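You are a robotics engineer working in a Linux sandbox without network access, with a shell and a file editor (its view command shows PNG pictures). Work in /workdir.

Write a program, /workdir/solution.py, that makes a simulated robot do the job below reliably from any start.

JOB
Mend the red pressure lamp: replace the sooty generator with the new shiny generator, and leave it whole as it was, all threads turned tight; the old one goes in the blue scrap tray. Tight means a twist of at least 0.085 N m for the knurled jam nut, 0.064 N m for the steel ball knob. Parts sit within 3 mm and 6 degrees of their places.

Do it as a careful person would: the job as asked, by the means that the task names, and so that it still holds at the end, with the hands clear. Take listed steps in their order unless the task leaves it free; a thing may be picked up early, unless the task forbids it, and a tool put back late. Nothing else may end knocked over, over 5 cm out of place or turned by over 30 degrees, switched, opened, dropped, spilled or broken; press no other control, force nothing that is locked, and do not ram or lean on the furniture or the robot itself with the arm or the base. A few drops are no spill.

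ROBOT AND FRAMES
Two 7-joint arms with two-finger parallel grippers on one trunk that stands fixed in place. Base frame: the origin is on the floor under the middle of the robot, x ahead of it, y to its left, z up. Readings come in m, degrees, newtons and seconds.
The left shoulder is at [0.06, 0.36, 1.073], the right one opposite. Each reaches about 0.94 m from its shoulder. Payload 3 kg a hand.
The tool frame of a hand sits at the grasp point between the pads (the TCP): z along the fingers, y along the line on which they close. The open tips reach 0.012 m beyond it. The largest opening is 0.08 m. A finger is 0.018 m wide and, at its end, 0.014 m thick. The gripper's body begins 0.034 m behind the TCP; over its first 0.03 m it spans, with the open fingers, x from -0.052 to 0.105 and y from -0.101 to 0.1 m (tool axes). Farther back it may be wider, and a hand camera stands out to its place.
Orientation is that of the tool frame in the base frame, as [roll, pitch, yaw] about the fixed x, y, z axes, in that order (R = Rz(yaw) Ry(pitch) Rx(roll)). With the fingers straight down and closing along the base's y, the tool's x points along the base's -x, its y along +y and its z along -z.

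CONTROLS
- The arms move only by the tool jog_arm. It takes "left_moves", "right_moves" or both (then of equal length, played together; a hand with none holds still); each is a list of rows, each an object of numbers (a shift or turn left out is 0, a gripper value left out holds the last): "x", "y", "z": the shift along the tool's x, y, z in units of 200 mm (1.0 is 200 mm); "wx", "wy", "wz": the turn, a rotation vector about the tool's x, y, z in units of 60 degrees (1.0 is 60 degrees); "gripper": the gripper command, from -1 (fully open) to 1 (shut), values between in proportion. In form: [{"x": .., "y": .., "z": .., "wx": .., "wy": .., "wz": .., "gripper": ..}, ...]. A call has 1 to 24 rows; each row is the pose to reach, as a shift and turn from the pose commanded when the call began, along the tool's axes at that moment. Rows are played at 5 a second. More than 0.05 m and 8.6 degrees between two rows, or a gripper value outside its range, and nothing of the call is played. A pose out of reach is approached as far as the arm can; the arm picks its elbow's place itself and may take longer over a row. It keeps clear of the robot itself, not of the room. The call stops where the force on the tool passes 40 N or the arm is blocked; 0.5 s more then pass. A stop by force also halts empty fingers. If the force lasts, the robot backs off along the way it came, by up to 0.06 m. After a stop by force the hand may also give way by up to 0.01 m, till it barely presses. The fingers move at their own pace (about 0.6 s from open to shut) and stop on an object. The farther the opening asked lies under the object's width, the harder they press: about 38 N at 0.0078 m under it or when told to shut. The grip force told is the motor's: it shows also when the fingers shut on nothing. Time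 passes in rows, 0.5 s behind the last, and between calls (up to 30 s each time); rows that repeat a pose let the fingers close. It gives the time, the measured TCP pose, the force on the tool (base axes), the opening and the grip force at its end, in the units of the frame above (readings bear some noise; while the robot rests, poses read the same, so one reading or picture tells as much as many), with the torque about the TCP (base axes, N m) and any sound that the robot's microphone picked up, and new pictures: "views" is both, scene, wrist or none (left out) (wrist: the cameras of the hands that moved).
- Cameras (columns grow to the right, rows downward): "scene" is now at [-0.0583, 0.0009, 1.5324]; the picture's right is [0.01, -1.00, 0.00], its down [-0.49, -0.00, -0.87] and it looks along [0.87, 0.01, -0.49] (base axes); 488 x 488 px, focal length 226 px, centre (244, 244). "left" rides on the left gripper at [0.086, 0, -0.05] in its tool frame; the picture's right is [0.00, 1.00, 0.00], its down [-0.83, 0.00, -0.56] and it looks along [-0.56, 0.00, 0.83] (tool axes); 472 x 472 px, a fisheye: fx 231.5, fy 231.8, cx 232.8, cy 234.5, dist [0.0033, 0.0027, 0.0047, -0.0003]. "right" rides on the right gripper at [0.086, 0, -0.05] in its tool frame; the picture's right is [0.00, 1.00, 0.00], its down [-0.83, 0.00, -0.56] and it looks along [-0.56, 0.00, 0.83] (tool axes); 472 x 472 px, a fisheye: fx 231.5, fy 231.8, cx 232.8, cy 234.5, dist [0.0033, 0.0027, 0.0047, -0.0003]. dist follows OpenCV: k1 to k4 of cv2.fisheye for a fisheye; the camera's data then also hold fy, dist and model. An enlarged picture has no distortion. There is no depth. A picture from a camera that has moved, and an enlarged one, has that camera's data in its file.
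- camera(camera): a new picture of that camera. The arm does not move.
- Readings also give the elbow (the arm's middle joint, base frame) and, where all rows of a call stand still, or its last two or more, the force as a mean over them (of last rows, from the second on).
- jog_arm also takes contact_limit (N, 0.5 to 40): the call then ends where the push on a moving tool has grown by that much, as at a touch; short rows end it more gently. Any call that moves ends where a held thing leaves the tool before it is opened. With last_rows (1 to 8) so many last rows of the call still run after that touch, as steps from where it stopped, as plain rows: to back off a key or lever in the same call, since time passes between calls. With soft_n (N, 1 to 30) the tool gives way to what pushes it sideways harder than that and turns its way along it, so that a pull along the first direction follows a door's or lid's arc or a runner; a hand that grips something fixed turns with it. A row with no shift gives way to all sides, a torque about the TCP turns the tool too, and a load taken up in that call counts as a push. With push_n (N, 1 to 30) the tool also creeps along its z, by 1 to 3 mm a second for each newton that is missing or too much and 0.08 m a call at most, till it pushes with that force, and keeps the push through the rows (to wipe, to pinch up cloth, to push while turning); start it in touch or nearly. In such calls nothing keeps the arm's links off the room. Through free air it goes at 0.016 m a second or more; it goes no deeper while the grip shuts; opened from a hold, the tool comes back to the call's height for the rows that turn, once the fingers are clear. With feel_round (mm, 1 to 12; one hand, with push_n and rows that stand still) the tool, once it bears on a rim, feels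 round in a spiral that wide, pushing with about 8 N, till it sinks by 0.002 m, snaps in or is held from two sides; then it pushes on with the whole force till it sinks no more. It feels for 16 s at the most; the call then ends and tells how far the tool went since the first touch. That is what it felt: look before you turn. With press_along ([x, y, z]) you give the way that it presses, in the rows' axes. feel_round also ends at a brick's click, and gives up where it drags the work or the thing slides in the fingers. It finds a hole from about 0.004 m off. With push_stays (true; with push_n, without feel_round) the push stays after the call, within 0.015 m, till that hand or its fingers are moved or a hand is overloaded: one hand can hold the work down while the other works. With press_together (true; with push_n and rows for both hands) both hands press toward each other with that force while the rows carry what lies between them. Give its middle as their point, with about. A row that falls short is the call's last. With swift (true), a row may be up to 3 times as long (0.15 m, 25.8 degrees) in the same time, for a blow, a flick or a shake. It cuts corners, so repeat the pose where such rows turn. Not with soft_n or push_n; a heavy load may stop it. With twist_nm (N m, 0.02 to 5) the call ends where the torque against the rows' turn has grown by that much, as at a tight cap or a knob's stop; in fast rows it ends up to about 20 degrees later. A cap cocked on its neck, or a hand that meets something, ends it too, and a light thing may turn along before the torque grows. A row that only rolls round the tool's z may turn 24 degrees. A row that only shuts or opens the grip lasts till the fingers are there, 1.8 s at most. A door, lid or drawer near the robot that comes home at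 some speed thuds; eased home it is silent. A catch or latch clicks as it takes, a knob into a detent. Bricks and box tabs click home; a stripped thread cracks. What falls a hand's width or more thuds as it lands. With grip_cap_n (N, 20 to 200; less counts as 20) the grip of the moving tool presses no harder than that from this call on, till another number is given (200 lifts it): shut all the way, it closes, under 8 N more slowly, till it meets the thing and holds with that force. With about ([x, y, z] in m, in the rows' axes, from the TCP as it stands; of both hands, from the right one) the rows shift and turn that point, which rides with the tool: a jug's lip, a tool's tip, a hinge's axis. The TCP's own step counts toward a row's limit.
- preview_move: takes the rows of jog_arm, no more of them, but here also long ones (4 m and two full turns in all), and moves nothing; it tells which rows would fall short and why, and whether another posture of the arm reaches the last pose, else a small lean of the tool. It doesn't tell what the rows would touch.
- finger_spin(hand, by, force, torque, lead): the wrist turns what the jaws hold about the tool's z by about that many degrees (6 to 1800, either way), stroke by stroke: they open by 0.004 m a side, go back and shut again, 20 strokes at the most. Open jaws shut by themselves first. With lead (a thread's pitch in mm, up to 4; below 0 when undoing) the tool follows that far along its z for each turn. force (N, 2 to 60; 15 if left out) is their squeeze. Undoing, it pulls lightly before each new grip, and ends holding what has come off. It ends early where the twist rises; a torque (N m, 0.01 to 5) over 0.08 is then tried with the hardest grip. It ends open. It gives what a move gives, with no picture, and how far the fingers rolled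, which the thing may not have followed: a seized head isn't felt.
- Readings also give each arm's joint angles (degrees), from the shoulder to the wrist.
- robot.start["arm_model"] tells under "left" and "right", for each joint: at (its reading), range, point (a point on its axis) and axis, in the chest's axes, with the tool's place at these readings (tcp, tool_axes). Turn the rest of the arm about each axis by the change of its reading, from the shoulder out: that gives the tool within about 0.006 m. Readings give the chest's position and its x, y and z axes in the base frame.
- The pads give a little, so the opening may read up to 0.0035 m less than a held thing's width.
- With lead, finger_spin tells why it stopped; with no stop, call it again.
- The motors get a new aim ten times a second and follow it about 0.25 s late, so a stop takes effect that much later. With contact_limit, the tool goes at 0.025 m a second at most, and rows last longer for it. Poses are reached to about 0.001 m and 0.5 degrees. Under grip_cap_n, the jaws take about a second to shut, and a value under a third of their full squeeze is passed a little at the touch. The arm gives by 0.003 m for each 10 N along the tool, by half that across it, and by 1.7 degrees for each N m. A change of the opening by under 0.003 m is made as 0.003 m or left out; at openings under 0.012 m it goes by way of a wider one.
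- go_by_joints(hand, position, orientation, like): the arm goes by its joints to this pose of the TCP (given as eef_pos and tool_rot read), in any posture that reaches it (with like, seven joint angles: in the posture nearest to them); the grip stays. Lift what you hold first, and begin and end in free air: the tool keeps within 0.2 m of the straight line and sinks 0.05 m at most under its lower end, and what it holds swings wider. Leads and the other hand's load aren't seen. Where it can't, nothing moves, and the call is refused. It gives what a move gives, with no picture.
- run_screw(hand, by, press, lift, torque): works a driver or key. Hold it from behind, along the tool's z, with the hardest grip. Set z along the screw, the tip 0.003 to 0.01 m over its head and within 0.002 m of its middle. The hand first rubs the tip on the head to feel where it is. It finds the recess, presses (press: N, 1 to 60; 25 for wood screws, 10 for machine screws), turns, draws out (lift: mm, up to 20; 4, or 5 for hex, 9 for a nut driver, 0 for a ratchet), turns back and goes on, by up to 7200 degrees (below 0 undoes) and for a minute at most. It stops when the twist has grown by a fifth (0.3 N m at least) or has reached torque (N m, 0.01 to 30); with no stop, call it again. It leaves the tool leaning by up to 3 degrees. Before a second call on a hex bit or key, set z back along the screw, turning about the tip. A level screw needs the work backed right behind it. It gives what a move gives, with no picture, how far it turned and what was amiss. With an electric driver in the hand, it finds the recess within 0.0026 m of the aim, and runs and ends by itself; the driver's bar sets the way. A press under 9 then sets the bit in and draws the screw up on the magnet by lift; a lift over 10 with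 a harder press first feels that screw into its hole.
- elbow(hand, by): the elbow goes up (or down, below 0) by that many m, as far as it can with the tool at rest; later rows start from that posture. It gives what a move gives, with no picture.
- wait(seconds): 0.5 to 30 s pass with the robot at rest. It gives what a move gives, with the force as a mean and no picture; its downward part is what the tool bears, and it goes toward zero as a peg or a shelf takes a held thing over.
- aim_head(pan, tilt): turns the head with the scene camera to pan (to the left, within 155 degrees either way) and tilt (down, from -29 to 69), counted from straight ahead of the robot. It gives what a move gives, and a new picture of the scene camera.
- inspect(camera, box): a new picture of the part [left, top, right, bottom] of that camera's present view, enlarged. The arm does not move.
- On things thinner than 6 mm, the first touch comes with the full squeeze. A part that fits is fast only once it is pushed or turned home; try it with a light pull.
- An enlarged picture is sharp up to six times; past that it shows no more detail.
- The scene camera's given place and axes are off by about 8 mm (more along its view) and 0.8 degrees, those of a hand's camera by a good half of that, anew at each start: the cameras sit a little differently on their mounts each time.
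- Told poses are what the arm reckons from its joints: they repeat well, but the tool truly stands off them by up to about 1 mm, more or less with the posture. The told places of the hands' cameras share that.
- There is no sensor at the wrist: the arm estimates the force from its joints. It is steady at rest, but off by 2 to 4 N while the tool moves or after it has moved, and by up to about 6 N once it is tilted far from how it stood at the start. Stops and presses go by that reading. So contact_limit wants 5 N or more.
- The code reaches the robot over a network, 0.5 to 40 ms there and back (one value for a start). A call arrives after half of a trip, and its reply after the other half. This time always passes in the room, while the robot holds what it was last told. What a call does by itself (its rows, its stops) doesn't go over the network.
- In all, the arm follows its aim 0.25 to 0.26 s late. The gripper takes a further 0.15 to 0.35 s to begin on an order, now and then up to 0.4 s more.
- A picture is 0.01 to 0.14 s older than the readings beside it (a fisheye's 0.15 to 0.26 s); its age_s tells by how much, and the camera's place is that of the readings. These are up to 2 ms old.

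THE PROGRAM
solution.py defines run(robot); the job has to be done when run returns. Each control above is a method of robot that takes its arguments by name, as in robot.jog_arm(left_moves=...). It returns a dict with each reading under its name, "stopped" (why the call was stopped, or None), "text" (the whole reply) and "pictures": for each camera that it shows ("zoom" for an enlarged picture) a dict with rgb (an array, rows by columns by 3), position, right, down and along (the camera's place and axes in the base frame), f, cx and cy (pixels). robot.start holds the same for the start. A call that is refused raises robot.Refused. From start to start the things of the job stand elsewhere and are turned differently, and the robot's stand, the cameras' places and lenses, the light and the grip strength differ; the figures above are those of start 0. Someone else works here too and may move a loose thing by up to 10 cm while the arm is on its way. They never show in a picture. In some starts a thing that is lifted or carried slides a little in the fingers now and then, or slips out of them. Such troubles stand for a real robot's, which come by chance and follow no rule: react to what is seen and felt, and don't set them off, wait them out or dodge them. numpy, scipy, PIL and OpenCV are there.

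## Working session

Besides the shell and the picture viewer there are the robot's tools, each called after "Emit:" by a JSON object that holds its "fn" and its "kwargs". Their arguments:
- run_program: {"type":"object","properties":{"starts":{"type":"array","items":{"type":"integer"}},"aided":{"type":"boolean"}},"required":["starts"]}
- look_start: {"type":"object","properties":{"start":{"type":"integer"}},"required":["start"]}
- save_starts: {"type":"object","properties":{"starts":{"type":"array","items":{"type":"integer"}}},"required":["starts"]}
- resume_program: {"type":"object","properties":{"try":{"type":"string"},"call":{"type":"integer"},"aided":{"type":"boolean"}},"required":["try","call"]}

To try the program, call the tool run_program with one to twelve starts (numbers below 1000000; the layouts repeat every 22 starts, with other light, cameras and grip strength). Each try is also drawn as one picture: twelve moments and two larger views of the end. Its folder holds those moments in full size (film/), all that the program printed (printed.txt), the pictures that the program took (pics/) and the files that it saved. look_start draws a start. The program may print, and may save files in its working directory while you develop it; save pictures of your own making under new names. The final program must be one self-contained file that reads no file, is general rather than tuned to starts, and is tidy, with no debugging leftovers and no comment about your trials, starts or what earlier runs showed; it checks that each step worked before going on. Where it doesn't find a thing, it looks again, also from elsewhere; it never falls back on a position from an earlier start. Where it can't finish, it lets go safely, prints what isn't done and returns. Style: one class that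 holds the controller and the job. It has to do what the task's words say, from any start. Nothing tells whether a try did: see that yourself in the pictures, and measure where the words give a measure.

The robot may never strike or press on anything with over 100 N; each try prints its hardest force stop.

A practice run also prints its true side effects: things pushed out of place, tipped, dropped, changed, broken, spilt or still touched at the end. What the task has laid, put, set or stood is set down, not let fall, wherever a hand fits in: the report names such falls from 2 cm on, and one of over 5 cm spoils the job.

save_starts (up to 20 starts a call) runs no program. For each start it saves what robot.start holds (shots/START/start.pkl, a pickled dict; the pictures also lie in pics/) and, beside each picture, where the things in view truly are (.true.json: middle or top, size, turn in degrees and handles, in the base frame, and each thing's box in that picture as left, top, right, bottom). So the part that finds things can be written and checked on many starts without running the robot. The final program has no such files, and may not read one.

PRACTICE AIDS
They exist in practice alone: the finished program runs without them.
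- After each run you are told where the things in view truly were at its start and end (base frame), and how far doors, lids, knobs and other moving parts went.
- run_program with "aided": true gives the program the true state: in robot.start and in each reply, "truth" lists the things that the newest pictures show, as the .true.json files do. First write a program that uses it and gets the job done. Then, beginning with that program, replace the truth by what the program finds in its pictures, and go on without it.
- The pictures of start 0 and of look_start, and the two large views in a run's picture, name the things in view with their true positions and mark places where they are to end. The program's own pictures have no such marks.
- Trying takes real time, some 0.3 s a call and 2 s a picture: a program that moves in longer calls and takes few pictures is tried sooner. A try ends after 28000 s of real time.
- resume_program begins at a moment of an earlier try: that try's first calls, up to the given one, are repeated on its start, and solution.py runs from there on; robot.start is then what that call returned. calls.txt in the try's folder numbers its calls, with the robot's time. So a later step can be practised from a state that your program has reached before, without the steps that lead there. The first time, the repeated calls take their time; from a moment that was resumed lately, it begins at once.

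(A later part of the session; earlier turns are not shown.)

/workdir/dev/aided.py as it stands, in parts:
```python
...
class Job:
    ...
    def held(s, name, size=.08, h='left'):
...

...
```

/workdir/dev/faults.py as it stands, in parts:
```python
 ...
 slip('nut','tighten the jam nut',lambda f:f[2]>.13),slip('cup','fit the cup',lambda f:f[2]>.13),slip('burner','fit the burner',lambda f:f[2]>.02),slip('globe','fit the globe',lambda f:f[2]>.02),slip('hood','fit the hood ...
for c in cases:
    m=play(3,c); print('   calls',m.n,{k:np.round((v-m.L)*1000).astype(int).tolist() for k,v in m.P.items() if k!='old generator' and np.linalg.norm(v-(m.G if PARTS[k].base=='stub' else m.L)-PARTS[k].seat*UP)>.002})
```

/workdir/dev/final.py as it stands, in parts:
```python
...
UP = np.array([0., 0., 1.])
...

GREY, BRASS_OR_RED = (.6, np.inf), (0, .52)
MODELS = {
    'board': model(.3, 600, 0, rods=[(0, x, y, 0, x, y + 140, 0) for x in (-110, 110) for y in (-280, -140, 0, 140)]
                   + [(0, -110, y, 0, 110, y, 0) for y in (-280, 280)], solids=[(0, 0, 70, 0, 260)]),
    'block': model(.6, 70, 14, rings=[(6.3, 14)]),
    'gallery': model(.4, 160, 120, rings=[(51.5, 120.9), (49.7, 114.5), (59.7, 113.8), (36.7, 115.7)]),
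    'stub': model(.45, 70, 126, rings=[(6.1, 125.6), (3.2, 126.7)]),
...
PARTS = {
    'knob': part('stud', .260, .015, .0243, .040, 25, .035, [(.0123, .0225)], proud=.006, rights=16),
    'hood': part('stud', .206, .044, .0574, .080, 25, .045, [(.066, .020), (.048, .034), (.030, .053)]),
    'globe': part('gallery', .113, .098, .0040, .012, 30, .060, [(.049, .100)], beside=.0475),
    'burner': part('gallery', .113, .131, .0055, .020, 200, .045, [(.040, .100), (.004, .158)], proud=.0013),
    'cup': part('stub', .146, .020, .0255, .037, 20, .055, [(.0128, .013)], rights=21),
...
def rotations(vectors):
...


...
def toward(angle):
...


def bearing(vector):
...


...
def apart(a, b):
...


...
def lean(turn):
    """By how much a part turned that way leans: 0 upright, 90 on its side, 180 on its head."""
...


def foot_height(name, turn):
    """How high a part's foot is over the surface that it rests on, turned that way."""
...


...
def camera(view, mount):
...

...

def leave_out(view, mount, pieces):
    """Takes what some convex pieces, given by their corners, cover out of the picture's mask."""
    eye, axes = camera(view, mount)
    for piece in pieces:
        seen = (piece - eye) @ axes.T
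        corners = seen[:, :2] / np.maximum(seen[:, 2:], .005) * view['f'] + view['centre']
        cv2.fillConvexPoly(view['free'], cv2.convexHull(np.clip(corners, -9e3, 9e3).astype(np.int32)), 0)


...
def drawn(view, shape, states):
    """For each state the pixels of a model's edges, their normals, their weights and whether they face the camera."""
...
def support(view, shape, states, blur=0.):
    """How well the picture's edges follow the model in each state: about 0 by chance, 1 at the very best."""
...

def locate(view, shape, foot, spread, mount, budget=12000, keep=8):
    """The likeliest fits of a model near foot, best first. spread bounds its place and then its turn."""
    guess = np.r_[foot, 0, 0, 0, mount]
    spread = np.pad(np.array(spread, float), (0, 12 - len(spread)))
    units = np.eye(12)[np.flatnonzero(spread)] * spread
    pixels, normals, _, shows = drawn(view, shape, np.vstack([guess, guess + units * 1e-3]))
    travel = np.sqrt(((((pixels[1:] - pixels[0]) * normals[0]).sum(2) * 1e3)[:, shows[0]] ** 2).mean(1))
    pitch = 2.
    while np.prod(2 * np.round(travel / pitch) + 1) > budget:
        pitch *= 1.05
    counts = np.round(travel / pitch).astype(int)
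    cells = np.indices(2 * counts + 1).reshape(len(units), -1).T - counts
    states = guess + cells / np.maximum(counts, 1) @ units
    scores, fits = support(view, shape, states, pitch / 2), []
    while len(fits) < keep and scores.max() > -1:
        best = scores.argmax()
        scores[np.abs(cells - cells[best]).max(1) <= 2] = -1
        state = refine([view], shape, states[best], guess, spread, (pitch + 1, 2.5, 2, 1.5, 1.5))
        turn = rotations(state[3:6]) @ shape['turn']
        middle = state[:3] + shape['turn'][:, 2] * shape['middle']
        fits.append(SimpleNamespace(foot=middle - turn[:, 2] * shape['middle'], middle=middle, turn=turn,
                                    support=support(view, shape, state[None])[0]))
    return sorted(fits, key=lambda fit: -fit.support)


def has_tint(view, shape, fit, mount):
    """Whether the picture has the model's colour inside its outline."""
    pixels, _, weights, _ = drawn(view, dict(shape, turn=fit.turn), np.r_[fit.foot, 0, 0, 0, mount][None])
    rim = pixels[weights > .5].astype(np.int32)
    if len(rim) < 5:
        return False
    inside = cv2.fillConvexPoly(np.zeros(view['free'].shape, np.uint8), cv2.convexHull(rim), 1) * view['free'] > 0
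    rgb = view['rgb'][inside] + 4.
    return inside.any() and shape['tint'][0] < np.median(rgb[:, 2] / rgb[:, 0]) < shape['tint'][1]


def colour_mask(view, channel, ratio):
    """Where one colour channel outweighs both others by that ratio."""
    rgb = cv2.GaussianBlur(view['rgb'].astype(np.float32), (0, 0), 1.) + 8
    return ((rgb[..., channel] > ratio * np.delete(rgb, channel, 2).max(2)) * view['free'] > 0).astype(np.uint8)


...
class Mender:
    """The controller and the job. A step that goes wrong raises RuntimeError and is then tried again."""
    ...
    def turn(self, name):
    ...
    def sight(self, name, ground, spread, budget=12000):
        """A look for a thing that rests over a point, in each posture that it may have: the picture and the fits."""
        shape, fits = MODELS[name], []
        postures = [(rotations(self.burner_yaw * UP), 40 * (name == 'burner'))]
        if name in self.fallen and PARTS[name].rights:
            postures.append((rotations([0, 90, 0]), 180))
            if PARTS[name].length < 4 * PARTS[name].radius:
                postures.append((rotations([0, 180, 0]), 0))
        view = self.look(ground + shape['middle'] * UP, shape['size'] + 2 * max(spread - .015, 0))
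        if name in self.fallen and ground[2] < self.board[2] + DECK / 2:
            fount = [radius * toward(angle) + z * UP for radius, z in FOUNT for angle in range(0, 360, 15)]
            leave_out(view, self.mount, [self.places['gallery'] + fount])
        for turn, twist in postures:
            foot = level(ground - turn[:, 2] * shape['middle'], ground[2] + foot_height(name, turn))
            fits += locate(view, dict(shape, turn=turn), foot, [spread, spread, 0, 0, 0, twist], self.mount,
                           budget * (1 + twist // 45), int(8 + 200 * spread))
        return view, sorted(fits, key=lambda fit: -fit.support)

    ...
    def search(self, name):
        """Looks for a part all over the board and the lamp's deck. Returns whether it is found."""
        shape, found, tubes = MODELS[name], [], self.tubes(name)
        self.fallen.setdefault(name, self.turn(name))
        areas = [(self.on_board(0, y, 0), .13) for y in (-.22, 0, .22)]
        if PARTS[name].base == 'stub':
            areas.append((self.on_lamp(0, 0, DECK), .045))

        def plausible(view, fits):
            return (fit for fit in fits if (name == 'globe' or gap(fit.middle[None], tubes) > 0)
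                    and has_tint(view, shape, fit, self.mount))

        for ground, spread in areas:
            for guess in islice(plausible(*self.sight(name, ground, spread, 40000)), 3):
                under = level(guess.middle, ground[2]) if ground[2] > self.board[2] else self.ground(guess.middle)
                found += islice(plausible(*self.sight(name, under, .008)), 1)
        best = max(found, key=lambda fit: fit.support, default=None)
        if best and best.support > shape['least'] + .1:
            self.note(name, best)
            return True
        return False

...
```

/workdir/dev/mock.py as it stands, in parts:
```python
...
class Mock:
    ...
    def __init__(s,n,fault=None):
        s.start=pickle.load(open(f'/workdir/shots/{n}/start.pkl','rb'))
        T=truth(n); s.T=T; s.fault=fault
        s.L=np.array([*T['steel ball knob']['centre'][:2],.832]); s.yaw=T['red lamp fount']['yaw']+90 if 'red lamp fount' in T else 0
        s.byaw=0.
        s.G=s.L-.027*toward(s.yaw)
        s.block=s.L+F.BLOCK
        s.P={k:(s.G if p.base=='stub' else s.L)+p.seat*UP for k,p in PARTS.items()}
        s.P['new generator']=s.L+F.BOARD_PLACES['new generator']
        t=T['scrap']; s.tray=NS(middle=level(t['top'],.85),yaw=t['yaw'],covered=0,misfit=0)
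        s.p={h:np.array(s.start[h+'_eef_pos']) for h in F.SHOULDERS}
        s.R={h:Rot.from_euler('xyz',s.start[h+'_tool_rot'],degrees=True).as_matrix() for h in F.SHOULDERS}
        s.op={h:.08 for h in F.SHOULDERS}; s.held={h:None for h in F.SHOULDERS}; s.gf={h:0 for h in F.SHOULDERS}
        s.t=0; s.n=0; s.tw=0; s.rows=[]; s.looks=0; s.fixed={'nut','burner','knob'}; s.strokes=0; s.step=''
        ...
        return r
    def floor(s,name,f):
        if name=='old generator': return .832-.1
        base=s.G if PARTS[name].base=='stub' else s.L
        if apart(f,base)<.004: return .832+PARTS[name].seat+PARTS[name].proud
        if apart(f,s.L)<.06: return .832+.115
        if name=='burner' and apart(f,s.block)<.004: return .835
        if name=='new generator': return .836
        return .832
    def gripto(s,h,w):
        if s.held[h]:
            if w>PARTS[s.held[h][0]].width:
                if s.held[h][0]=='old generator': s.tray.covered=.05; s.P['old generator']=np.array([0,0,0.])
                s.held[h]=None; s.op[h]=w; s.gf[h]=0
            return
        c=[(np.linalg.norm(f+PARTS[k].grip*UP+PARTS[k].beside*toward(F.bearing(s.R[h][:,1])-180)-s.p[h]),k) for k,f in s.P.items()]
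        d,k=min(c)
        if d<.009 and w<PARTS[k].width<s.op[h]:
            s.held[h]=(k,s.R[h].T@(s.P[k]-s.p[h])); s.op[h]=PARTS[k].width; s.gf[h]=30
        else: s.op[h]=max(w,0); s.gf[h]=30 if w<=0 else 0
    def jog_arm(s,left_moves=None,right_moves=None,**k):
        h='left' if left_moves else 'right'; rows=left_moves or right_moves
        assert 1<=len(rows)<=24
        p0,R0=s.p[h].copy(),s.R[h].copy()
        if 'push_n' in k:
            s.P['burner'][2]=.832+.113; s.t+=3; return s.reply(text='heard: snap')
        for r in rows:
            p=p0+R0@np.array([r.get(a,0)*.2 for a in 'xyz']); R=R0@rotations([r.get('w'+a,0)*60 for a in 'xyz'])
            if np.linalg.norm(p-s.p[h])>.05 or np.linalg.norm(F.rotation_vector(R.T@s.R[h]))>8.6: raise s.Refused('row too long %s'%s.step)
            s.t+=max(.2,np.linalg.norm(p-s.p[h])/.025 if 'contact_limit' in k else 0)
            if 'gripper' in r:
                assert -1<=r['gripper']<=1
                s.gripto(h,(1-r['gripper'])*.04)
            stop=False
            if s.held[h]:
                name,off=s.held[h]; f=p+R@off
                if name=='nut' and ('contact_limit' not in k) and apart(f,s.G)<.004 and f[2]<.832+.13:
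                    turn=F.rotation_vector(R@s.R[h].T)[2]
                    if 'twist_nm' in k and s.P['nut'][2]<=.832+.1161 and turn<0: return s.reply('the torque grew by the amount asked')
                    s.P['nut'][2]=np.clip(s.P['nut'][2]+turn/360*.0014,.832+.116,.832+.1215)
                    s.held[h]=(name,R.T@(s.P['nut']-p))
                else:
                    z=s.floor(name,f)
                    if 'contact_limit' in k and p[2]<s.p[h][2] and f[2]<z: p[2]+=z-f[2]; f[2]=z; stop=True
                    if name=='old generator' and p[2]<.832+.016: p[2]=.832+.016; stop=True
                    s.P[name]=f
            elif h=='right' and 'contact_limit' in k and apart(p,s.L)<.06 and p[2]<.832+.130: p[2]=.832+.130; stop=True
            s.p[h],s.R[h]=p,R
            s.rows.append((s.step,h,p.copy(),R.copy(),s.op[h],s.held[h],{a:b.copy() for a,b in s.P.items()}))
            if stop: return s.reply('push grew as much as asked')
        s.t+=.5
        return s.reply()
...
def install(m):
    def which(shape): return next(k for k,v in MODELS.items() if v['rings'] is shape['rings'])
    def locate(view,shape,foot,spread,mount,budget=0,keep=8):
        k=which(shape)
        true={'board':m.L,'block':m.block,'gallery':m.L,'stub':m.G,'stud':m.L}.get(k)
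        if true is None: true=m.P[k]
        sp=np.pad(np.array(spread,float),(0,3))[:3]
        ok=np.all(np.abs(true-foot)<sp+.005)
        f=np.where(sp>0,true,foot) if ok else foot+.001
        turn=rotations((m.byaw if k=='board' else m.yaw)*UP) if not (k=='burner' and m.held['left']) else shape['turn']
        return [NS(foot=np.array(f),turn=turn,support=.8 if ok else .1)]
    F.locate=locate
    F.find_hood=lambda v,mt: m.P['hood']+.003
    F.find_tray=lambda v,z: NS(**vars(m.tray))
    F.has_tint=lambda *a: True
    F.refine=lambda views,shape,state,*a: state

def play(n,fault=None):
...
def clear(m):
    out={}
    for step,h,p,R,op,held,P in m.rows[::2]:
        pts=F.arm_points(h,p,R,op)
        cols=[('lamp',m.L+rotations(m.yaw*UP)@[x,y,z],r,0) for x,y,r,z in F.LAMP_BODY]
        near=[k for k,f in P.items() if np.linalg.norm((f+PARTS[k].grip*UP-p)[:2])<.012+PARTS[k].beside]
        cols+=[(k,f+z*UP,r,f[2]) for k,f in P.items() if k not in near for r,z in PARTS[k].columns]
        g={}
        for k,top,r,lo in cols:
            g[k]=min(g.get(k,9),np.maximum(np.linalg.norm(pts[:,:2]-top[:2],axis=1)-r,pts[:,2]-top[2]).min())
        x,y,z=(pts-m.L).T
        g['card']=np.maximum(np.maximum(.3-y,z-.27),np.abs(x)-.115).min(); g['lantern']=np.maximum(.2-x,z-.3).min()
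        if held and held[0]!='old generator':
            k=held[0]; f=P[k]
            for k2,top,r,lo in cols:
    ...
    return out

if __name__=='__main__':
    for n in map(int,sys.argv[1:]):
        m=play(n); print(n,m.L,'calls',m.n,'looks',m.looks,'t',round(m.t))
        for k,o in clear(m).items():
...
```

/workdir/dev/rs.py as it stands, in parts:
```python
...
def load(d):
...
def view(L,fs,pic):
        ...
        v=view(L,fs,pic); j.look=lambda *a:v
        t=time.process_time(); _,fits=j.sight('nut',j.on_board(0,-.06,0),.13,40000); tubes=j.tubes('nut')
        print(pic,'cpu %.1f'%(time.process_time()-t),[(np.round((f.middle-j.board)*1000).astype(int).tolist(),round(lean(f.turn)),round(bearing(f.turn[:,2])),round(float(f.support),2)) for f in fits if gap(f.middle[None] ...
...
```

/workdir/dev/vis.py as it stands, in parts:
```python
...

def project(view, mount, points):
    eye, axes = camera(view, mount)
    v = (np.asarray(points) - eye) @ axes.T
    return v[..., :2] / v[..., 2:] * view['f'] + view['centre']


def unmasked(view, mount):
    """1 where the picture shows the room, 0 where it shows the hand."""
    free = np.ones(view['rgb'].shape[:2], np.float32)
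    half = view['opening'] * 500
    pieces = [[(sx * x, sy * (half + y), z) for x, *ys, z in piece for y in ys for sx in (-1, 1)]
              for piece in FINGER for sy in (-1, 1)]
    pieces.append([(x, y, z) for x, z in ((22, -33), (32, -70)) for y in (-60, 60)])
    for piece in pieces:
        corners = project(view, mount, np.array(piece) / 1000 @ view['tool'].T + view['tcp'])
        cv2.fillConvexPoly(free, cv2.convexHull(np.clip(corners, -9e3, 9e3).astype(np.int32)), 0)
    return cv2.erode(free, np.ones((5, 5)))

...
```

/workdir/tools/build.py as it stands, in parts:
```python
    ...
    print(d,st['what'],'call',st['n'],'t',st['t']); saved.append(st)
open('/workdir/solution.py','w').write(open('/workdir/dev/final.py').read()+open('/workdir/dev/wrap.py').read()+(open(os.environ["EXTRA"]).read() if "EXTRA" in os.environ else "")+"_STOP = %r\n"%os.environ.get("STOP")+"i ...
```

View /tmp/m.png

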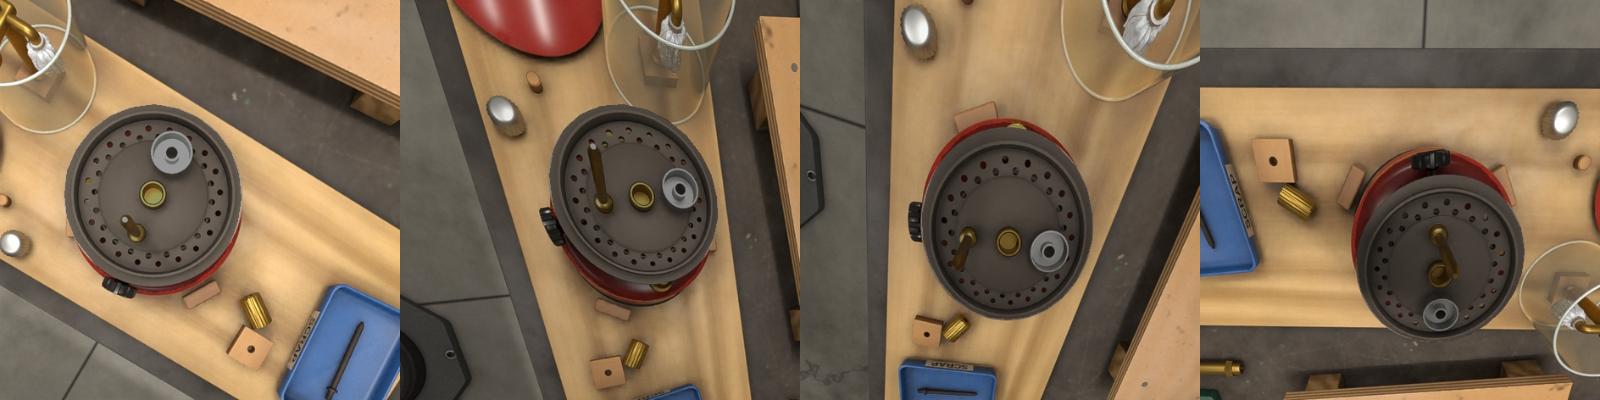

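```bash
cd /workdir; cat > dev/tints.py <<'E'
from rs import *
for n in (6,10,13,17,19,3,7,18):
    L,fs=load(f'runs/041_start{n}'); out={}
    for r in L['fits']:
        if r['name'] in ('nut','knob','cup','new generator','hood') and not r['held'] and r['sup']>MODELS[r['name']]['least'] and r['pic']>10 and r['true'] is not None and np.linalg.norm(r['foot']-r['true'])<.003:
            v=view(L,fs,r['pic']); sh=MODELS[r['name']]
            px,_,w,_=drawn(v,sh,np.r_[r['foot'],0,0,0,r['mount']][None])
            ins=cv2.fillConvexPoly(np.zeros(v['free'].shape,np.uint8),cv2.convexHull(px[w>.5].astype(np.int32)),1)*v['free']>0
            rgb=v['rgb'][ins]+4.; out.setdefault(r['name'],[]).append(int(100*np.median(rgb[:,2]/rgb[:,0])))
            if r['name']=='knob' and r['foot'][2]<.85:
                rgb=v['rgb'][~ins&(v['free']>0)]+4.; out.setdefault('board',[]).append(np.percentile(100*rgb[:,2]/rgb[:,0],[10,50]).astype(int).tolist())
    print(n,out)
E
python3 dev/tints.py
```

```text
6 {'knob': [72, 72, 88], 'board': [[37, 50], [38, 50]], 'hood': [29, 30, 30, 29], 'cup': [88, 92, 91, 86], 'nut': [36, 37, 38, 35], 'new generator': [35, 34]}
10 {'knob': [75, 75, 91], 'board': [[43, 52], [45, 52]], 'hood': [30, 31, 31, 31], 'cup': [91, 96, 96, 88], 'nut': [37, 38, 38, 36], 'new generator': [27, 33]}
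13 {'knob': [87, 70, 70, 86], 'board': [[41, 49], [40, 48]], 'hood': [27, 30, 30, 27], 'cup': [84, 90, 89, 83], 'nut': [35, 36, 36, 34], 'new generator': [26, 30]}
17 {'knob': [74, 74, 89], 'board': [[41, 51], [43, 51]], 'hood': [30, 30, 30, 30], 'cup': [89, 92, 91, 88], 'nut': [37, 38, 38, 36], 'new generator': [28, 33]}
19 {'knob': [73, 73, 87], 'board': [[40, 49], [44, 50]], 'hood': [28, 29, 29, 28], 'cup': [87, 90, 89, 85], 'nut': [36, 37, 36, 32], 'new generator': [26, 31]}
3 {'knob': [70, 70, 85], 'board': [[32, 48], [33, 48]], 'hood': [27, 29, 29, 28], 'cup': [84, 89, 88, 82], 'nut': [34, 35, 35, 33], 'new generator': [26, 30]}
7 {'knob': [69, 69, 83], 'board': [[39, 47], [40, 47]], 'hood': [27, 28, 27, 27], 'cup': [83, 86, 85, 82], 'nut': [34, 35, 35, 33], 'new generator': [31, 30]}
18 {'knob': [72], 'board': [[33, 49]], 'hood': [28, 29], 'cup': [85, 90], 'nut': [35, 36, 36], 'new generator': [32, 31]}
```

```bash
cd /workdir; python3 - <<'E'
s=open('dev/final.py').read()
def rep(a,b):
    global s
    assert s.count(a)==1,(s.count(a),a)
    s=s.replace(a,b)
def between(a,b,new):
    global s
    i=s.index(a); j=s.index(b,i)
    s=s[:i]+new+s[j:]
rep("(0, .52)","(0, .44)")
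rep('''def leave_out(view, mount, pieces):
    """Takes what some convex pieces, given by their corners, cover out of the picture's mask."""
    eye, axes = camera(view, mount)
    for piece in pieces:
        seen = (piece - eye) @ axes.T
        corners = seen[:, :2] / np.maximum(seen[:, 2:], .005) * view['f'] + view['centre']
        cv2.fillConvexPoly(view['free'], cv2.convexHull(np.clip(corners, -9e3, 9e3).astype(np.int32)), 0)
''','''def project(view, mount, points):
    eye, axes = camera(view, mount)
    seen = (points - eye) @ axes.T
    return np.clip(seen[:, :2] / np.maximum(seen[:, 2:], .005) * view['f'] + view['centre'], -9e3, 9e3).astype(np.int32)


def leave_out(view, mount, pieces):
    """Takes what some convex pieces, given by their corners, cover out of the picture's mask."""
    for piece in pieces:
        cv2.fillConvexPoly(view['free'], cv2.convexHull(project(view, mount, piece)), 0)


def tinted(view, shape):
    """Where the picture has a model's colour."""
    rgb = cv2.GaussianBlur(view['rgb'].astype(np.float32), (0, 0), 1.) + 4
    return (shape['tint'][0] * rgb[..., 0] < rgb[..., 2]) & (rgb[..., 2] < shape['tint'][1] * rgb[..., 0])
''')
rep('''budget=12000, keep=8):
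    """The likeliest fits of a model near foot, best first. spread bounds its place and then its turn."""''',
'''budget=12000, keep=8, by_tint=False):
    """The likeliest fits of a model near foot, best first. spread bounds its place and then its turn.

    budget bounds the number of states tried; by_tint leaves out those whose middle has the wrong colour.
    """''')
rep("""    scores, fits = support(view, shape, states, pitch / 2), []
""","""    scores, fits, tried = np.full(len(states), -1.), [], np.ones(len(states), bool)
    if by_tint:
        fitting = np.pad(cv2.dilate(tinted(view, shape) * view['free'], np.ones((5, 5))), (0, 1))
        x, y = np.clip(project(view, mount, states[:, :3] + shape['turn'][:, 2] * shape['middle']), -1, len(fitting) - 1).T
        tried = fitting[y, x] > 0
    if tried.any():
        scores[tried] = support(view, shape, states[tried], pitch / 2)
""")
rep("""        x, y = np.clip(project(view, mount, states[:, :3] + shape['turn'][:, 2] * shape['middle']), -1, len(fitting) - 1).T
""","""        middles = project(view, mount, states[:, :3] + shape['turn'][:, 2] * shape['middle'])
        x, y = np.clip(middles, -1, np.array(fitting.shape[::-1]) - 1).T
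""")
between("    rgb = view['rgb'][inside] + 4.","\n\ndef colour_mask","""    return tinted(view, shape)[inside].sum() > inside.sum() / 2
""")
rep("budget * (1 + twist // 45), int(8 + 200 * spread))","budget * (1 + twist // 45), int(8 + 200 * spread), spread > .02)")
rep("self.sight(name, ground, spread, 40000)","self.sight(name, ground, spread, 80000)")
open('dev/final.py','w').write(s)
E
sed -i 's/.13,40000/.13,80000/' dev/rs.py; python3 dev/rs.py | cut -c1-150 | head -4;awk 'length>120{print FILENAME": "FNR}' dev/final.py
```

```text
50 cpu 1.4 [([-24, -116, 10], 90, 56, 0.57), ([-30, -124, 10], 90, -124, 0.55), ([-24, -131, 10], 90, -1, 0.44), ([-24, -110, 10], 180, 0, 0.41)]
55 cpu 1.1 [([-24, -116, 10], 90, 56, 0.64), ([-30, -124, 10], 90, -124, 0.63), ([-22, -110, 20], 0, 0, 0.42), ([-34, -120, 10], 90, -130, 0.41)]
60 cpu 0.9 [([-24, -116, 10], 90, 56, 0.64), ([-30, -125, 10], 90, -123, 0.58), ([-26, -126, 10], 90, -109, 0.49), ([-22, -105, 10], 180, 0, 0.44)]
69 cpu 1.2 [([-25, -117, 10], 90, 57, 0.57), ([-30, -122, 10], 90, -136, 0.38), ([-27, -126, 10], 90, -113, 0.37), ([-35, -121, 10], 90, -132, 0.35)]
```

```bash
cd /workdir; python3 - <<'E'
s=open('dev/mock.py').read()
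def rep(a,b):
    global s
    assert s.count(a)==1,(s.count(a),a)
    s=s.replace(a,b)
def between(a,b,new):
    global s
    i=s.index(a); j=s.index(b,i)
    s=s[:i]+new+s[j:]
rep("        t=T['scrap']","        s.Q={k:np.eye(3) for k in PARTS}\n        t=T['scrap']")
between("    def floor(s","    def jog_arm","""    def floor(s,name,f):
        if F.lean(s.Q[name])>1 or name=='old generator':
            return .832+.115*(apart(f,s.L)<.06)+F.foot_height(name,s.Q[name])
        base=s.G if PARTS[name].base=='stub' else s.L
        if apart(f,base)<.004: return .832+PARTS[name].seat+PARTS[name].proud
        if apart(f,s.L)<.06: return .832+.115
        if name=='burner' and apart(f,s.block)<.004: return .835
        if name=='new generator': return .836
        return .832
    def settle(s,k):
        l=F.lean(s.Q[k]); ax=s.Q[k][:,2]
        if l<max(PARTS[k].rights+1,8): s.Q[k]=np.eye(3)
        elif l>160: s.Q[k]=rotations([0,180,0])
        else: s.Q[k]=rotations(F.bearing(ax)*UP)@rotations([0,90,0])
        if l>1: s.P[k][2]=s.floor(k,s.P[k])
    def gripto(s,h,w):
        if s.held[h]:
            if w>s.op[h]:
                k=s.held[h][0]; s.settle(k)
                if k=='old generator': s.tray.covered=.05; s.laid=s.P[k]+s.Q[k][:,2]*.041-s.tray.middle; s.P[k]=np.array([0,0,0.])
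                s.held[h]=None; s.op[h]=w; s.gf[h]=0
            return
        c=[]
        for k,f in s.P.items():
            p=PARTS[k]; ax=s.Q[k][:,2]; t=np.clip((s.p[h]-f)@ax,0,p.length)
            c.append((np.linalg.norm(f+t*ax+p.beside*toward(F.bearing(s.R[h][:,1])-180)-s.p[h]),k))
        d,k=min(c); wd=PARTS[k].length if abs(s.Q[k][:,2]@s.R[h][:,1])>.9 else PARTS[k].width
        if d<.012 and w<wd<s.op[h]:
            s.held[h]=(k,s.R[h].T@(s.P[k]-s.p[h]),s.R[h].T@s.Q[k]); s.op[h]=wd; s.gf[h]=30
        else: s.op[h]=max(w,0); s.gf[h]=30 if w<=0 else 0
""")
rep("name,off=s.held[h]; f=p+R@off","name,off,q=s.held[h]; f=p+R@off; s.Q[name]=R@q")
rep("s.held[h]=(name,R.T@(s.P['nut']-p))","s.held[h]=(name,R.T@(s.P['nut']-p),q)")
rep("                    z=s.floor(name,f)\n","                    if F.lean(s.Q[name])<8 and name!='old generator': s.Q[name]=np.eye(3)\n                    z=s.floor(name,f)\n")
between("    def which(shape)","    F.find_hood","""    def which(shape): return next(k for k,v in MODELS.items() if v['rings'] is shape['rings'] and v['tint']==shape['tint'])
    def locate(view,shape,foot,spread,mount,budget=0,keep=8,by_tint=False):
        k=which(shape)
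        true={'board':m.L,'block':m.block,'gallery':m.L,'stub':m.G,'stud':m.L}.get(k); Q=np.eye(3)
        if true is None: true=m.P[k]; Q=m.Q[k]
        sp=np.pad(np.array(spread,float),(0,3))[:3]
        mid=true+Q[:,2]*shape['middle']; gm=foot+shape['turn'][:,2]*shape['middle']
        ok=np.all(np.abs(mid-gm)<sp+.005) and abs(F.lean(Q)-F.lean(shape['turn']))<10
        mid=np.where(sp>0,mid,gm) if ok else gm+.001
        turn=rotations((m.byaw if k=='board' else m.yaw)*UP) if not (k=='burner' and m.held['left']) else shape['turn']
        if F.lean(shape['turn'])>1: turn=Q if ok else shape['turn']
        return [NS(foot=mid-turn[:,2]*shape['middle'],middle=mid,turn=turn,support=.8 if ok else .1)]
    F.locate=locate
""")
rep("for x,y,r,z in F.LAMP_BODY]","for x,y,z,r,_ in F.LAMP_BODY]")
open('dev/mock.py','w').write(s)
E
cat >> dev/faults.py <<'E'
E
python3 - <<'E'
s=open('/workdir/dev/faults.py').read()
i=s.index('cases=[')
s=s[:i]+'''def drop(name,step,z,to,lean,yaw):
    def f(m):
        h='right' if name=='old generator' else 'left'
        if not getattr(m,'done',0) and m.step==step and m.held[h] and m.P[name][2]-m.L[2]>z:
            m.done=1; m.held[h]=None; m.op[h]=0; m.Q[name]=rotations(yaw*UP)@rotations([0,lean,0]); m.P[name]=m.L+[*to,0]-m.Q[name][:,2]*PARTS[name].length/2; m.P[name][2]=m.floor(name,m.P[name]); print('  dropped',name,to,lean,yaw)
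    return f
def play2(n,c):
    import io,contextlib
    r0=F.Mender.restand
    def rs(self,foot,yaw,tilt):
        h=self.held['left']; print('     hold',round(h.yaw),h.tilt,'w',round(h.width*1000),'->',np.round((foot-self.board)*1000),round(yaw),tilt); r0(self,foot,yaw,tilt)
    F.Mender.restand=rs
    m=play(n,c); F.Mender.restand=r0
    print('   calls',m.n,{k:np.round((v-m.L)*1000).astype(int).tolist() for k,v in m.P.items() if k!='old generator' and np.linalg.norm(v-(m.G if PARTS[k].base=='stub' else m.L)-PARTS[k].seat*UP)>.002})
'''+s[i:s.index('for c in cases')]+'''if __name__=='__main__':
    for c in cases: play2(3,c)
'''
open('/workdir/dev/faults.py','w').write(s)
E
time python3 dev/mock.py 3 18; time python3 dev/faults.py 2>&1 | cut -c1-170
```

```text
Trying to take off the hood: the hood is not between the fingers
Trying to take off the cup: the cup is not between the fingers
Trying to scrap the sooty generator: the old generator is not between the fingers
Trying to scrap the sooty generator: the old generator is not between the fingers
Trying to scrap the sooty generator: the old generator is not between the fingers
Trying to scrap the sooty generator: the old generator is not between the fingers
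Not done: scrap the sooty generator, fit the new generator, tighten the jam nut, fit the cup, fit the burner, fit the globe, fit the hood, tighten the knob
3 [0.705 0.01  0.832] calls 348 looks 41 t 449
    ('take off the knob', 'left') {'lamp': 2, 'hood': 8}
    ('take off the hood', 'left') {'hood': 8, 'card': -37, 'held-lamp': -14, 'held-cup': -26, 'held-nut': -23, 'held-old generator': -16}
    ('see how the lamp is turned', 'left') {'card': -37}
    ('take off the globe', 'left') {'card': -7, 'burner': -13, 'held-lamp': -14, 'held-hood': 3, 'held-cup': -35, 'held-nut': -32, 'held-old generator': -25}
    ('pull the burner', 'left') {'held-lamp': -14, 'held-cup': -26, 'held-nut': -23, 'held-old generator': -16}
    ('pull the burner', 'right') {'lamp': -4, 'burner': -20, 'cup': 9, 'nut': 11}
    ('take off the cup', 'left') {'lamp': 4, 'held-lamp': -4}
    ('unscrew the jam nut', 'left') {'lamp': 3, 'cup': 9, 'held-lamp': -4}
Trying to take off the hood: the hood is not between the fingers
Trying to take off the cup: the cup is not between the fingers
Trying to scrap the sooty generator: the old generator is not between the fingers
Trying to scrap the sooty generator: the old generator is not between the fingers
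Trying to scrap the sooty generator: the old generator is not between the fingers
Trying to scrap the sooty generator: the old generator is not between the fingers
Not done: scrap the sooty generator, fit the new generator, tighten the jam nut, fit the cup, fit the burner, fit the globe, fit the hood, tighten the knob
18 [0.755 0.11  0.832] calls 348 looks 41 t 454
    ('take off the knob', 'left') {'lamp': 2, 'hood': 8}
    ('take off the hood', 'left') {'hood': 8, 'card': -37, 'held-lamp': -14, 'held-cup': -26, 'held-nut': -23, 'held-old generator': -16}
    ('see how the lamp is turned', 'left') {'card': -37}
    ('take off the globe', 'left') {'card': 0, 'burner': -13, 'held-lamp': -14, 'held-hood': 3, 'held-cup': -35, 'held-nut': -32, 'held-old generator': -25}
    ('pull the burner', 'left') {'held-lamp': -14, 'held-cup': -26, 'held-nut': -23, 'held-old generator': -16}
    ('pull the burner', 'right') {'lamp': -7, 'burner': -20, 'cup': 9, 'nut': 11}
    ('take off the cup', 'left') {'lamp': 4, 'held-lamp': -4}
    ('unscrew the jam nut', 'left') {'lamp': 0, 'cup': 9, 'held-lamp': -4}
Trying to take off the hood: the hood is not between the fingers
Trying to take off the cup: the cup is not between the fingers
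Trying to scrap the sooty generator: the old generator is not between the fingers
Trying to scrap the sooty generator: the old generator is not between the fingers
Trying to scrap the sooty generator: the old generator is not between the fingers
Trying to scrap the sooty generator: the old generator is not between the fingers
Not done: scrap the sooty generator, fit the new generator, tighten the jam nut, fit the cup, fit the burner, fit the globe, fit the hood, tighten the knob
   calls 348 {'knob': [-88, 105, 0], 'hood': [-47, 220, 0], 'globe': [55, 160, 0], 'burner': [55, 160, 3], 'cup': [28, 0, 115], 'nut': [5, -32, 115], 'new generator': [-6
Trying to take off the hood: the hood is not between the fingers
Trying to take off the cup: the cup is not between the fingers
Trying to scrap the sooty generator: the old generator is not between the fingers
Trying to scrap the sooty generator: the old generator is not between the fingers
Trying to scrap the sooty generator: the old generator is not between the fingers
Trying to scrap the sooty generator: the old generator is not between the fingers
Not done: scrap the sooty generator, fit the new generator, tighten the jam nut, fit the cup, fit the burner, fit the globe, fit the hood, tighten the knob
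   calls 348 {'knob': [-88, 105, 0], 'hood': [-47, 220, 0], 'globe': [55, 160, 0], 'burner': [55, 160, 3], 'cup': [28, 0, 115], 'nut': [5, -32, 115], 'new generator': [-6
Trying to take off the hood: the hood is not between the fingers
Trying to take off the cup: the cup is not between the fingers
Trying to scrap the sooty generator: the old generator is not between the fingers
Trying to scrap the sooty generator: the old generator is not between the fingers
Trying to scrap the sooty generator: the old generator is not between the fingers
Trying to scrap the sooty generator: the old generator is not between the fingers
Not done: scrap the sooty generator, fit the new generator, tighten the jam nut, fit the cup, fit the burner, fit the globe, fit the hood, tighten the knob
   calls 348 {'knob': [-88, 105, 0], 'hood': [-47, 220, 0], 'globe': [55, 160, 0], 'burner': [55, 160, 3], 'cup': [28, 0, 115], 'nut': [5, -32, 115], 'new generator': [-6
Trying to take off the hood: the hood is not between the fingers
Trying to take off the cup: the cup is not between the fingers
Trying to scrap the sooty generator: the old generator is not between the fingers
Trying to scrap the sooty generator: the old generator is not between the fingers
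Trying to scrap the sooty generator: the old generator is not between the fingers
Trying to scrap the sooty generator: the old generator is not between the fingers
Not done: scrap the sooty generator, fit the new generator, tighten the jam nut, fit the cup, fit the burner, fit the globe, fit the hood, tighten the knob
   calls 348 {'knob': [-88, 105, 0], 'hood': [-47, 220, 0], 'globe': [55, 160, 0], 'burner': [55, 160, 3], 'cup': [28, 0, 115], 'nut': [5, -32, 115], 'new generator': [-6
Trying to take off the hood: the hood is not between the fingers
Trying to take off the cup: the cup is not between the fingers
Trying to scrap the sooty generator: the old generator is not between the fingers
Trying to scrap the sooty generator: the old generator is not between the fingers
Trying to scrap the sooty generator: the old generator is not between the fingers
Trying to scrap the sooty generator: the old generator is not between the fingers
Not done: scrap the sooty generator, fit the new generator, tighten the jam nut, fit the cup, fit the burner, fit the globe, fit the hood, tighten the knob
   calls 348 {'knob': [-88, 105, 0], 'hood': [-47, 220, 0], 'globe': [55, 160, 0], 'burner': [55, 160, 3], 'cup': [28, 0, 115], 'nut': [5, -32, 115], 'new generator': [-6
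Trying to take off the hood: the hood is not between the fingers
Trying to take off the cup: the cup is not between the fingers
Trying to scrap the sooty generator: the old generator is not between the fingers
Trying to scrap the sooty generator: the old generator is not between the fingers
Trying to scrap the sooty generator: the old generator is not between the fingers
Trying to scrap the sooty generator: the old generator is not between the fingers
Not done: scrap the sooty generator, fit the new generator, tighten the jam nut, fit the cup, fit the burner, fit the globe, fit the hood, tighten the knob
   calls 348 {'knob': [-88, 105, 0], 'hood': [-47, 220, 0], 'globe': [55, 160, 0], 'burner': [55, 160, 3], 'cup': [28, 0, 115], 'nut': [5, -32, 115], 'new generator': [-6
Trying to take off the hood: the hood is not between the fingers
Trying to take off the cup: the cup is not between the fingers
Trying to scrap the sooty generator: the old generator is not between the fingers
Trying to scrap the sooty generator: the old generator is not between the fingers
Trying to scrap the sooty generator: the old generator is not between the fingers
Trying to scrap the sooty generator: the old generator is not between the fingers
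Not done: scrap the sooty generator, fit the new generator, tighten the jam nut, fit the cup, fit the burner, fit the globe, fit the hood, tighten the knob
   calls 348 {'knob': [-88, 105, 0], 'hood': [-47, 220, 0], 'globe': [55, 160, 0], 'burner': [55, 160, 3], 'cup': [28, 0, 115], 'nut': [5, -32, 115], 'new generator': [-6
Trying to take off the hood: the hood is not between the fingers
Trying to take off the cup: the cup is not between the fingers
Trying to scrap the sooty generator: the old generator is not between the fingers
Trying to scrap the sooty generator: the old generator is not between the fingers
Trying to scrap the sooty generator: the old generator is not between the fingers
Trying to scrap the sooty generator: the old generator is not between the fingers
Not done: scrap the sooty generator, fit the new generator, tighten the jam nut, fit the cup, fit the burner, fit the globe, fit the hood, tighten the knob
   calls 348 {'knob': [-88, 105, 0], 'hood': [-47, 220, 0], 'globe': [55, 160, 0], 'burner': [55, 160, 3], 'cup': [28, 0, 115], 'nut': [5, -32, 115], 'new generator': [-6
  slipped knob [-0.088  0.105  0.   ]
Trying to take off the knob: the knob slipped out of the fingers
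Trying to take off the hood: the hood is not between the fingers
Trying to take off the cup: the cup is not between the fingers
Trying to scrap the sooty generator: the old generator is not between the fingers
Trying to scrap the sooty generator: the old generator is not between the fingers
Trying to scrap the sooty generator: the old generator is not between the fingers
Trying to scrap the sooty generator: the old generator is not between the fingers
Not done: scrap the sooty generator, fit the new generator, tighten the jam nut, fit the cup, fit the burner, fit the globe, fit the hood, tighten the knob
   calls 366 {'knob': [-88, 105, 0], 'hood': [-47, 220, 0], 'globe': [55, 160, 0], 'burner': [55, 160, 3], 'cup': [28, 0, 115], 'nut': [5, -32, 115], 'new generator': [-6
Trying to take off the hood: the hood is not between the fingers
  slipped hood [ 0.00000000e+00 -1.73472348e-18  2.06000000e-01]
Trying to take off the hood: the hood slipped out of the fingers
Trying to take off the cup: the cup is not between the fingers
Trying to scrap the sooty generator: the old generator is not between the fingers
Trying to scrap the sooty generator: the old generator is not between the fingers
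Trying to scrap the sooty generator: the old generator is not between the fingers
Trying to scrap the sooty generator: the old generator is not between the fingers
Not done: scrap the sooty generator, fit the new generator, tighten the jam nut, fit the cup, fit the burner, fit the globe, fit the hood, tighten the knob
   calls 360 {'knob': [-88, 105, 0], 'hood': [-47, 220, 0], 'globe': [55, 160, 0], 'burner': [55, 160, 3], 'cup': [28, 0, 115], 'nut': [5, -32, 115], 'new generator': [-6
Trying to take off the hood: the hood is not between the fingers
  slipped globe [ 0.00000000e+00 -1.90819582e-17  1.13000000e-01]
Trying to take off the globe: the globe slipped out of the fingers
Trying to take off the cup: the cup is not between the fingers
Trying to scrap the sooty generator: the old generator is not between the fingers
Trying to scrap the sooty generator: the old generator is not between the fingers
Trying to scrap the sooty generator: the old generator is not between the fingers
Trying to scrap the sooty generator: the old generator is not between the fingers
Not done: scrap the sooty generator, fit the new generator, tighten the jam nut, fit the cup, fit the burner, fit the globe, fit the hood, tighten the knob
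   calls 360 {'knob': [-88, 105, 0], 'hood': [-47, 220, 0], 'globe': [55, 160, 0], 'burner': [55, 160, 3], 'cup': [28, 0, 115], 'nut': [5, -32, 115], 'new generator': [-6
Trying to take off the hood: the hood is not between the fingers
  slipped burner [0.00000000e+00 5.20417043e-18 1.14300000e-01]
Trying to pull the burner: the burner slipped out of the fingers
Trying to take off the cup: the cup is not between the fingers
Trying to scrap the sooty generator: the old generator is not between the fingers
Trying to scrap the sooty generator: the old generator is not between the fingers
Trying to scrap the sooty generator: the old generator is not between the fingers
Trying to scrap the sooty generator: the old generator is not between the fingers
Not done: scrap the sooty generator, fit the new generator, tighten the jam nut, fit the cup, fit the burner, fit the globe, fit the hood, tighten the knob
   calls 370 {'knob': [-88, 105, 0], 'hood': [-47, 220, 0], 'globe': [55, 160, 0], 'burner': [55, 160, 3], 'cup': [28, 0, 115], 'nut': [5, -32, 115], 'new generator': [-6
Trying to take off the hood: the hood is not between the fingers
Trying to take off the cup: the cup is not between the fingers
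  slipped cup [-0.027  0.     0.146]
Trying to take off the cup: the cup slipped out of the fingers
Trying to scrap the sooty generator: the old generator is not between the fingers
Trying to scrap the sooty generator: the old generator is not between the fingers
Trying to scrap the sooty generator: the old generator is not between the fingers
Trying to scrap the sooty generator: the old generator is not between the fingers
Not done: scrap the sooty generator, fit the new generator, tighten the jam nut, fit the cup, fit the burner, fit the globe, fit the hood, tighten the knob
   calls 362 {'knob': [-88, 105, 0], 'hood': [-47, 220, 0], 'globe': [55, 160, 0], 'burner': [55, 160, 3], 'cup': [28, 0, 115], 'nut': [5, -32, 115], 'new generator': [-6
Trying to take off the hood: the hood is not between the fingers
Trying to take off the cup: the cup is not between the fingers
  slipped nut [-2.70000000e-02  5.20417043e-18  1.21500000e-01]
Trying to unscrew the jam nut: the nut slipped out of the fingers
Trying to scrap the sooty generator: the old generator is not between the fingers
Trying to scrap the sooty generator: the old generator is not between the fingers
Trying to scrap the sooty generator: the old generator is not between the fingers
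Trying to scrap the sooty generator: the old generator is not between the fingers
Not done: scrap the sooty generator, fit the new generator, tighten the jam nut, fit the cup, fit the burner, fit the globe, fit the hood, tighten the knob
   calls 366 {'knob': [-88, 105, 0], 'hood': [-47, 220, 0], 'globe': [55, 160, 0], 'burner': [55, 160, 3], 'cup': [28, 0, 115], 'nut': [5, -32, 115], 'new generator': [-6
Trying to take off the hood: the hood is not between the fingers
Trying to take off the cup: the cup is not between the fingers
Trying to scrap the sooty generator: the old generator is not between the fingers
Trying to scrap the sooty generator: the old generator is not between the fingers
Trying to scrap the sooty generator: the old generator is not between the fingers
Trying to scrap the sooty generator: the old generator is not between the fingers
Not done: scrap the sooty generator, fit the new generator, tighten the jam nut, fit the cup, fit the burner, fit the globe, fit the hood, tighten the knob
   calls 348 {'knob': [-88, 105, 0], 'hood': [-47, 220, 0], 'globe': [55, 160, 0], 'burner': [55, 160, 3], 'cup': [28, 0, 115], 'nut': [5, -32, 115], 'new generator': [-6
Trying to take off the hood: the hood is not between the fingers
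Trying to take off the cup: the cup is not between the fingers
Trying to scrap the sooty generator: the old generator is not between the fingers
Trying to scrap the sooty generator: the old generator is not between the fingers
Trying to scrap the sooty generator: the old generator is not between the fingers
Trying to scrap the sooty generator: the old generator is not between the fingers
Not done: scrap the sooty generator, fit the new generator, tighten the jam nut, fit the cup, fit the burner, fit the globe, fit the hood, tighten the knob
   calls 348 {'knob': [-88, 105, 0], 'hood': [-47, 220, 0], 'globe': [55, 160, 0], 'burner': [55, 160, 3], 'cup': [28, 0, 115], 'nut': [5, -32, 115], 'new generator': [-6
Trying to take off the hood: the hood is not between the fingers
Trying to take off the cup: the cup is not between the fingers
Trying to scrap the sooty generator: the old generator is not between the fingers
Trying to scrap the sooty generator: the old generator is not between the fingers
Trying to scrap the sooty generator: the old generator is not between the fingers
Trying to scrap the sooty generator: the old generator is not between the fingers
Not done: scrap the sooty generator, fit the new generator, tighten the jam nut, fit the cup, fit the burner, fit the globe, fit the hood, tighten the knob
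   calls 348 {'knob': [-88, 105, 0], 'hood': [-47, 220, 0], 'globe': [55, 160, 0], 'burner': [55, 160, 3], 'cup': [28, 0, 115], 'nut': [5, -32, 115], 'new generator': [-6
Trying to take off the hood: the hood is not between the fingers
Trying to take off the cup: the cup is not between the fingers
Trying to scrap the sooty generator: the old generator is not between the fingers
Trying to scrap the sooty generator: the old generator is not between the fingers
Trying to scrap the sooty generator: the old generator is not between the fingers
Trying to scrap the sooty generator: the old generator is not between the fingers
Not done: scrap the sooty generator, fit the new generator, tighten the jam nut, fit the cup, fit the burner, fit the globe, fit the hood, tighten the knob
   calls 348 {'knob': [-88, 105, 0], 'hood': [-47, 220, 0], 'globe': [55, 160, 0], 'burner': [55, 160, 3], 'cup': [28, 0, 115], 'nut': [5, -32, 115], 'new generator': [-6
Trying to take off the hood: the hood is not between the fingers
Trying to take off the cup: the cup is not between the fingers
Trying to scrap the sooty generator: the old generator is not between the fingers
Trying to scrap the sooty generator: the old generator is not between the fingers
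Trying to scrap the sooty generator: the old generator is not between the fingers
Trying to scrap the sooty generator: the old generator is not between the fingers
Not done: scrap the sooty generator, fit the new generator, tighten the jam nut, fit the cup, fit the burner, fit the globe, fit the hood, tighten the knob
   calls 348 {'knob': [-88, 105, 0], 'hood': [-47, 220, 0], 'globe': [55, 160, 0], 'burner': [55, 160, 3], 'cup': [28, 0, 115], 'nut': [5, -32, 115], 'new generator': [-6
Trying to take off the hood: the hood is not between the fingers
Trying to take off the cup: the cup is not between the fingers
Trying to scrap the sooty generator: the old generator is not between the fingers
Trying to scrap the sooty generator: the old generator is not between the fingers
Trying to scrap the sooty generator: the old generator is not between the fingers
Trying to scrap the sooty generator: the old generator is not between the fingers
Not done: scrap the sooty generator, fit the new generator, tighten the jam nut, fit the cup, fit the burner, fit the globe, fit the hood, tighten the knob
   calls 348 {'knob': [-88, 105, 0], 'hood': [-47, 220, 0], 'globe': [55, 160, 0], 'burner': [55, 160, 3], 'cup': [28, 0, 115], 'nut': [5, -32, 115], 'new generator': [-6
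Trying to take off the hood: the hood is not between the fingers
Trying to take off the cup: the cup is not between the fingers
Trying to scrap the sooty generator: the old generator is not between the fingers
Trying to scrap the sooty generator: the old generator is not between the fingers
Trying to scrap the sooty generator: the old generator is not between the fingers
Trying to scrap the sooty generator: the old generator is not between the fingers
Not done: scrap the sooty generator, fit the new generator, tighten the jam nut, fit the cup, fit the burner, fit the globe, fit the hood, tighten the knob
   calls 348 {'knob': [-88, 105, 0], 'hood': [-47, 220, 0], 'globe': [55, 160, 0], 'burner': [55, 160, 3], 'cup': [28, 0, 115], 'nut': [5, -32, 115], 'new generator': [-6
real	0m9.259s
user	0m9.391s
sys	0m0.052s

real	0m8.753s
user	0m8.885s
sys	0m0.072s
```

```bash
cd /workdir; python3 - <<'E'
s=open('dev/mock.py').read()
s=s.replace("t=np.clip((s.p[h]-f)@ax,0,p.length)","t=np.clip((s.p[h]-f)@ax,0,p.length) if ax[2]<.9 else p.grip")
open('dev/mock.py','w').write(s)
E
python3 dev/mock.py 3 | cut -c1-150 | head -20;  python3 dev/faults.py 2>&1 | cut -c1-110 | grep -v "slipped" | tr '\n' '|' | cut -c1-2500
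```

```text
The lamp is mended.
3 [0.705 0.01  0.832] calls 637 looks 102 t 802
    ('take off the knob', 'left') {'lamp': 2, 'hood': 8}
    ('take off the hood', 'left') {'hood': 8, 'card': -37, 'held-old generator': 8}
    ('see how the lamp is turned', 'left') {'card': -37}
    ('take off the globe', 'left') {'card': -7, 'burner': -13, 'held-lamp': -10, 'held-hood': 3, 'held-cup': -35, 'held-nut': -29, 'held-old generator
    ('pull the burner', 'left') {'held-lamp': -11, 'held-cup': -26, 'held-nut': -23, 'held-old generator': -16}
    ('pull the burner', 'right') {'lamp': -7, 'burner': -20, 'cup': 9, 'nut': 11}
    ('take off the cup', 'left') {'lamp': 4, 'held-lamp': -4}
    ('unscrew the jam nut', 'left') {'lamp': 3, 'old generator': 8, 'cup': 9, 'held-lamp': -4}
    ('scrap the sooty generator', 'right') {'old generator': -2}
    ('fit the new generator', 'left') {'held-lamp': -3}
    ('tighten the jam nut', 'left') {'lamp': -10, 'cup': 10, 'new generator': 8, 'held-lamp': -4}
    ('fit the cup', 'left') {'lamp': 4, 'held-lamp': 0}
    ('fit the burner', 'left') {'held-lamp': -13, 'held-cup': -26, 'held-nut': -23, 'held-new generator': -16}
    ('fit the globe', 'left') {'burner': -13, 'card': -7, 'held-lamp': -14, 'held-hood': 3, 'held-cup': -35, 'held-nut': -32, 'held-new generator': -2
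    ('fit the hood', 'left') {'card': -37, 'held-new generator': 8}
    ('tighten the knob', 'left') {'lamp': 2, 'hood': 8}
  moved knob [-0.038  0.095  0.   ]|Trying to tighten the knob: the hand has no room round the knob|Trying to tighten the knob: the hand has no room round the knob|Trying to tighten the knob: the hand has no room round the knob|Trying to tighten the knob: the hand has no room round the knob|Not done: tighten the knob|   calls 635 {'knob': [-38, 95, 0]}|  moved hood [0.013 0.19  0.   ]|The lamp is mended.|   calls 651 {}|  moved nut [-0.045 -0.092  0.   ]|The lamp is mended.|   calls 658 {}|  moved cup [0.058 0.07  0.   ]|Trying to fit the cup: the hand has no room round the cup|Trying to fit the cup: the hand has no room round the cup|Trying to fit the cup: the hand has no room round the cup|Trying to fit the cup: the hand has no room round the cup|Not done: fit the cup, fit the burner, fit the globe, fit the hood, tighten the knob|   calls 530 {'knob': [-88, 105, 0], 'hood': [-47, 220, 0], 'globe': [55, 160, 0], 'burner': [55, 160, 3], 'cu|  moved cup [0.008 0.03  0.115]|The lamp is mended.|   calls 656 {}|  moved globe [0.055 0.12  0.   ]|The lamp is mended.|   calls 652 {}|  moved burner [0.055 0.11  0.   ]|The lamp is mended.|   calls 652 {}|  moved new generator [-0.01  -0.115  0.004]|     hold 60 20 w 5 -> [ -60. -135.    4.] 10 20|The lamp is mended.|   calls 681 {}|The lamp is mended.|   calls 655 {}|The lamp is mended.|   calls 649 {}|The lamp is mended.|   calls 649 {}|The lamp is mended.|   calls 659 {}|The lamp is mended.|   calls 652 {}|The lamp is mended.|   calls 656 {}|The lamp is mended.|   calls 649 {}|The lamp is mended.|   calls 649 {}|The lamp is mended.|   calls 649 {}|The lamp is mended.|   calls 649 {}|The lamp is mended.|   calls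 649 {}|The lamp is mended.|   calls 649 {}|The lamp is mended.|   calls 649 {}|
```

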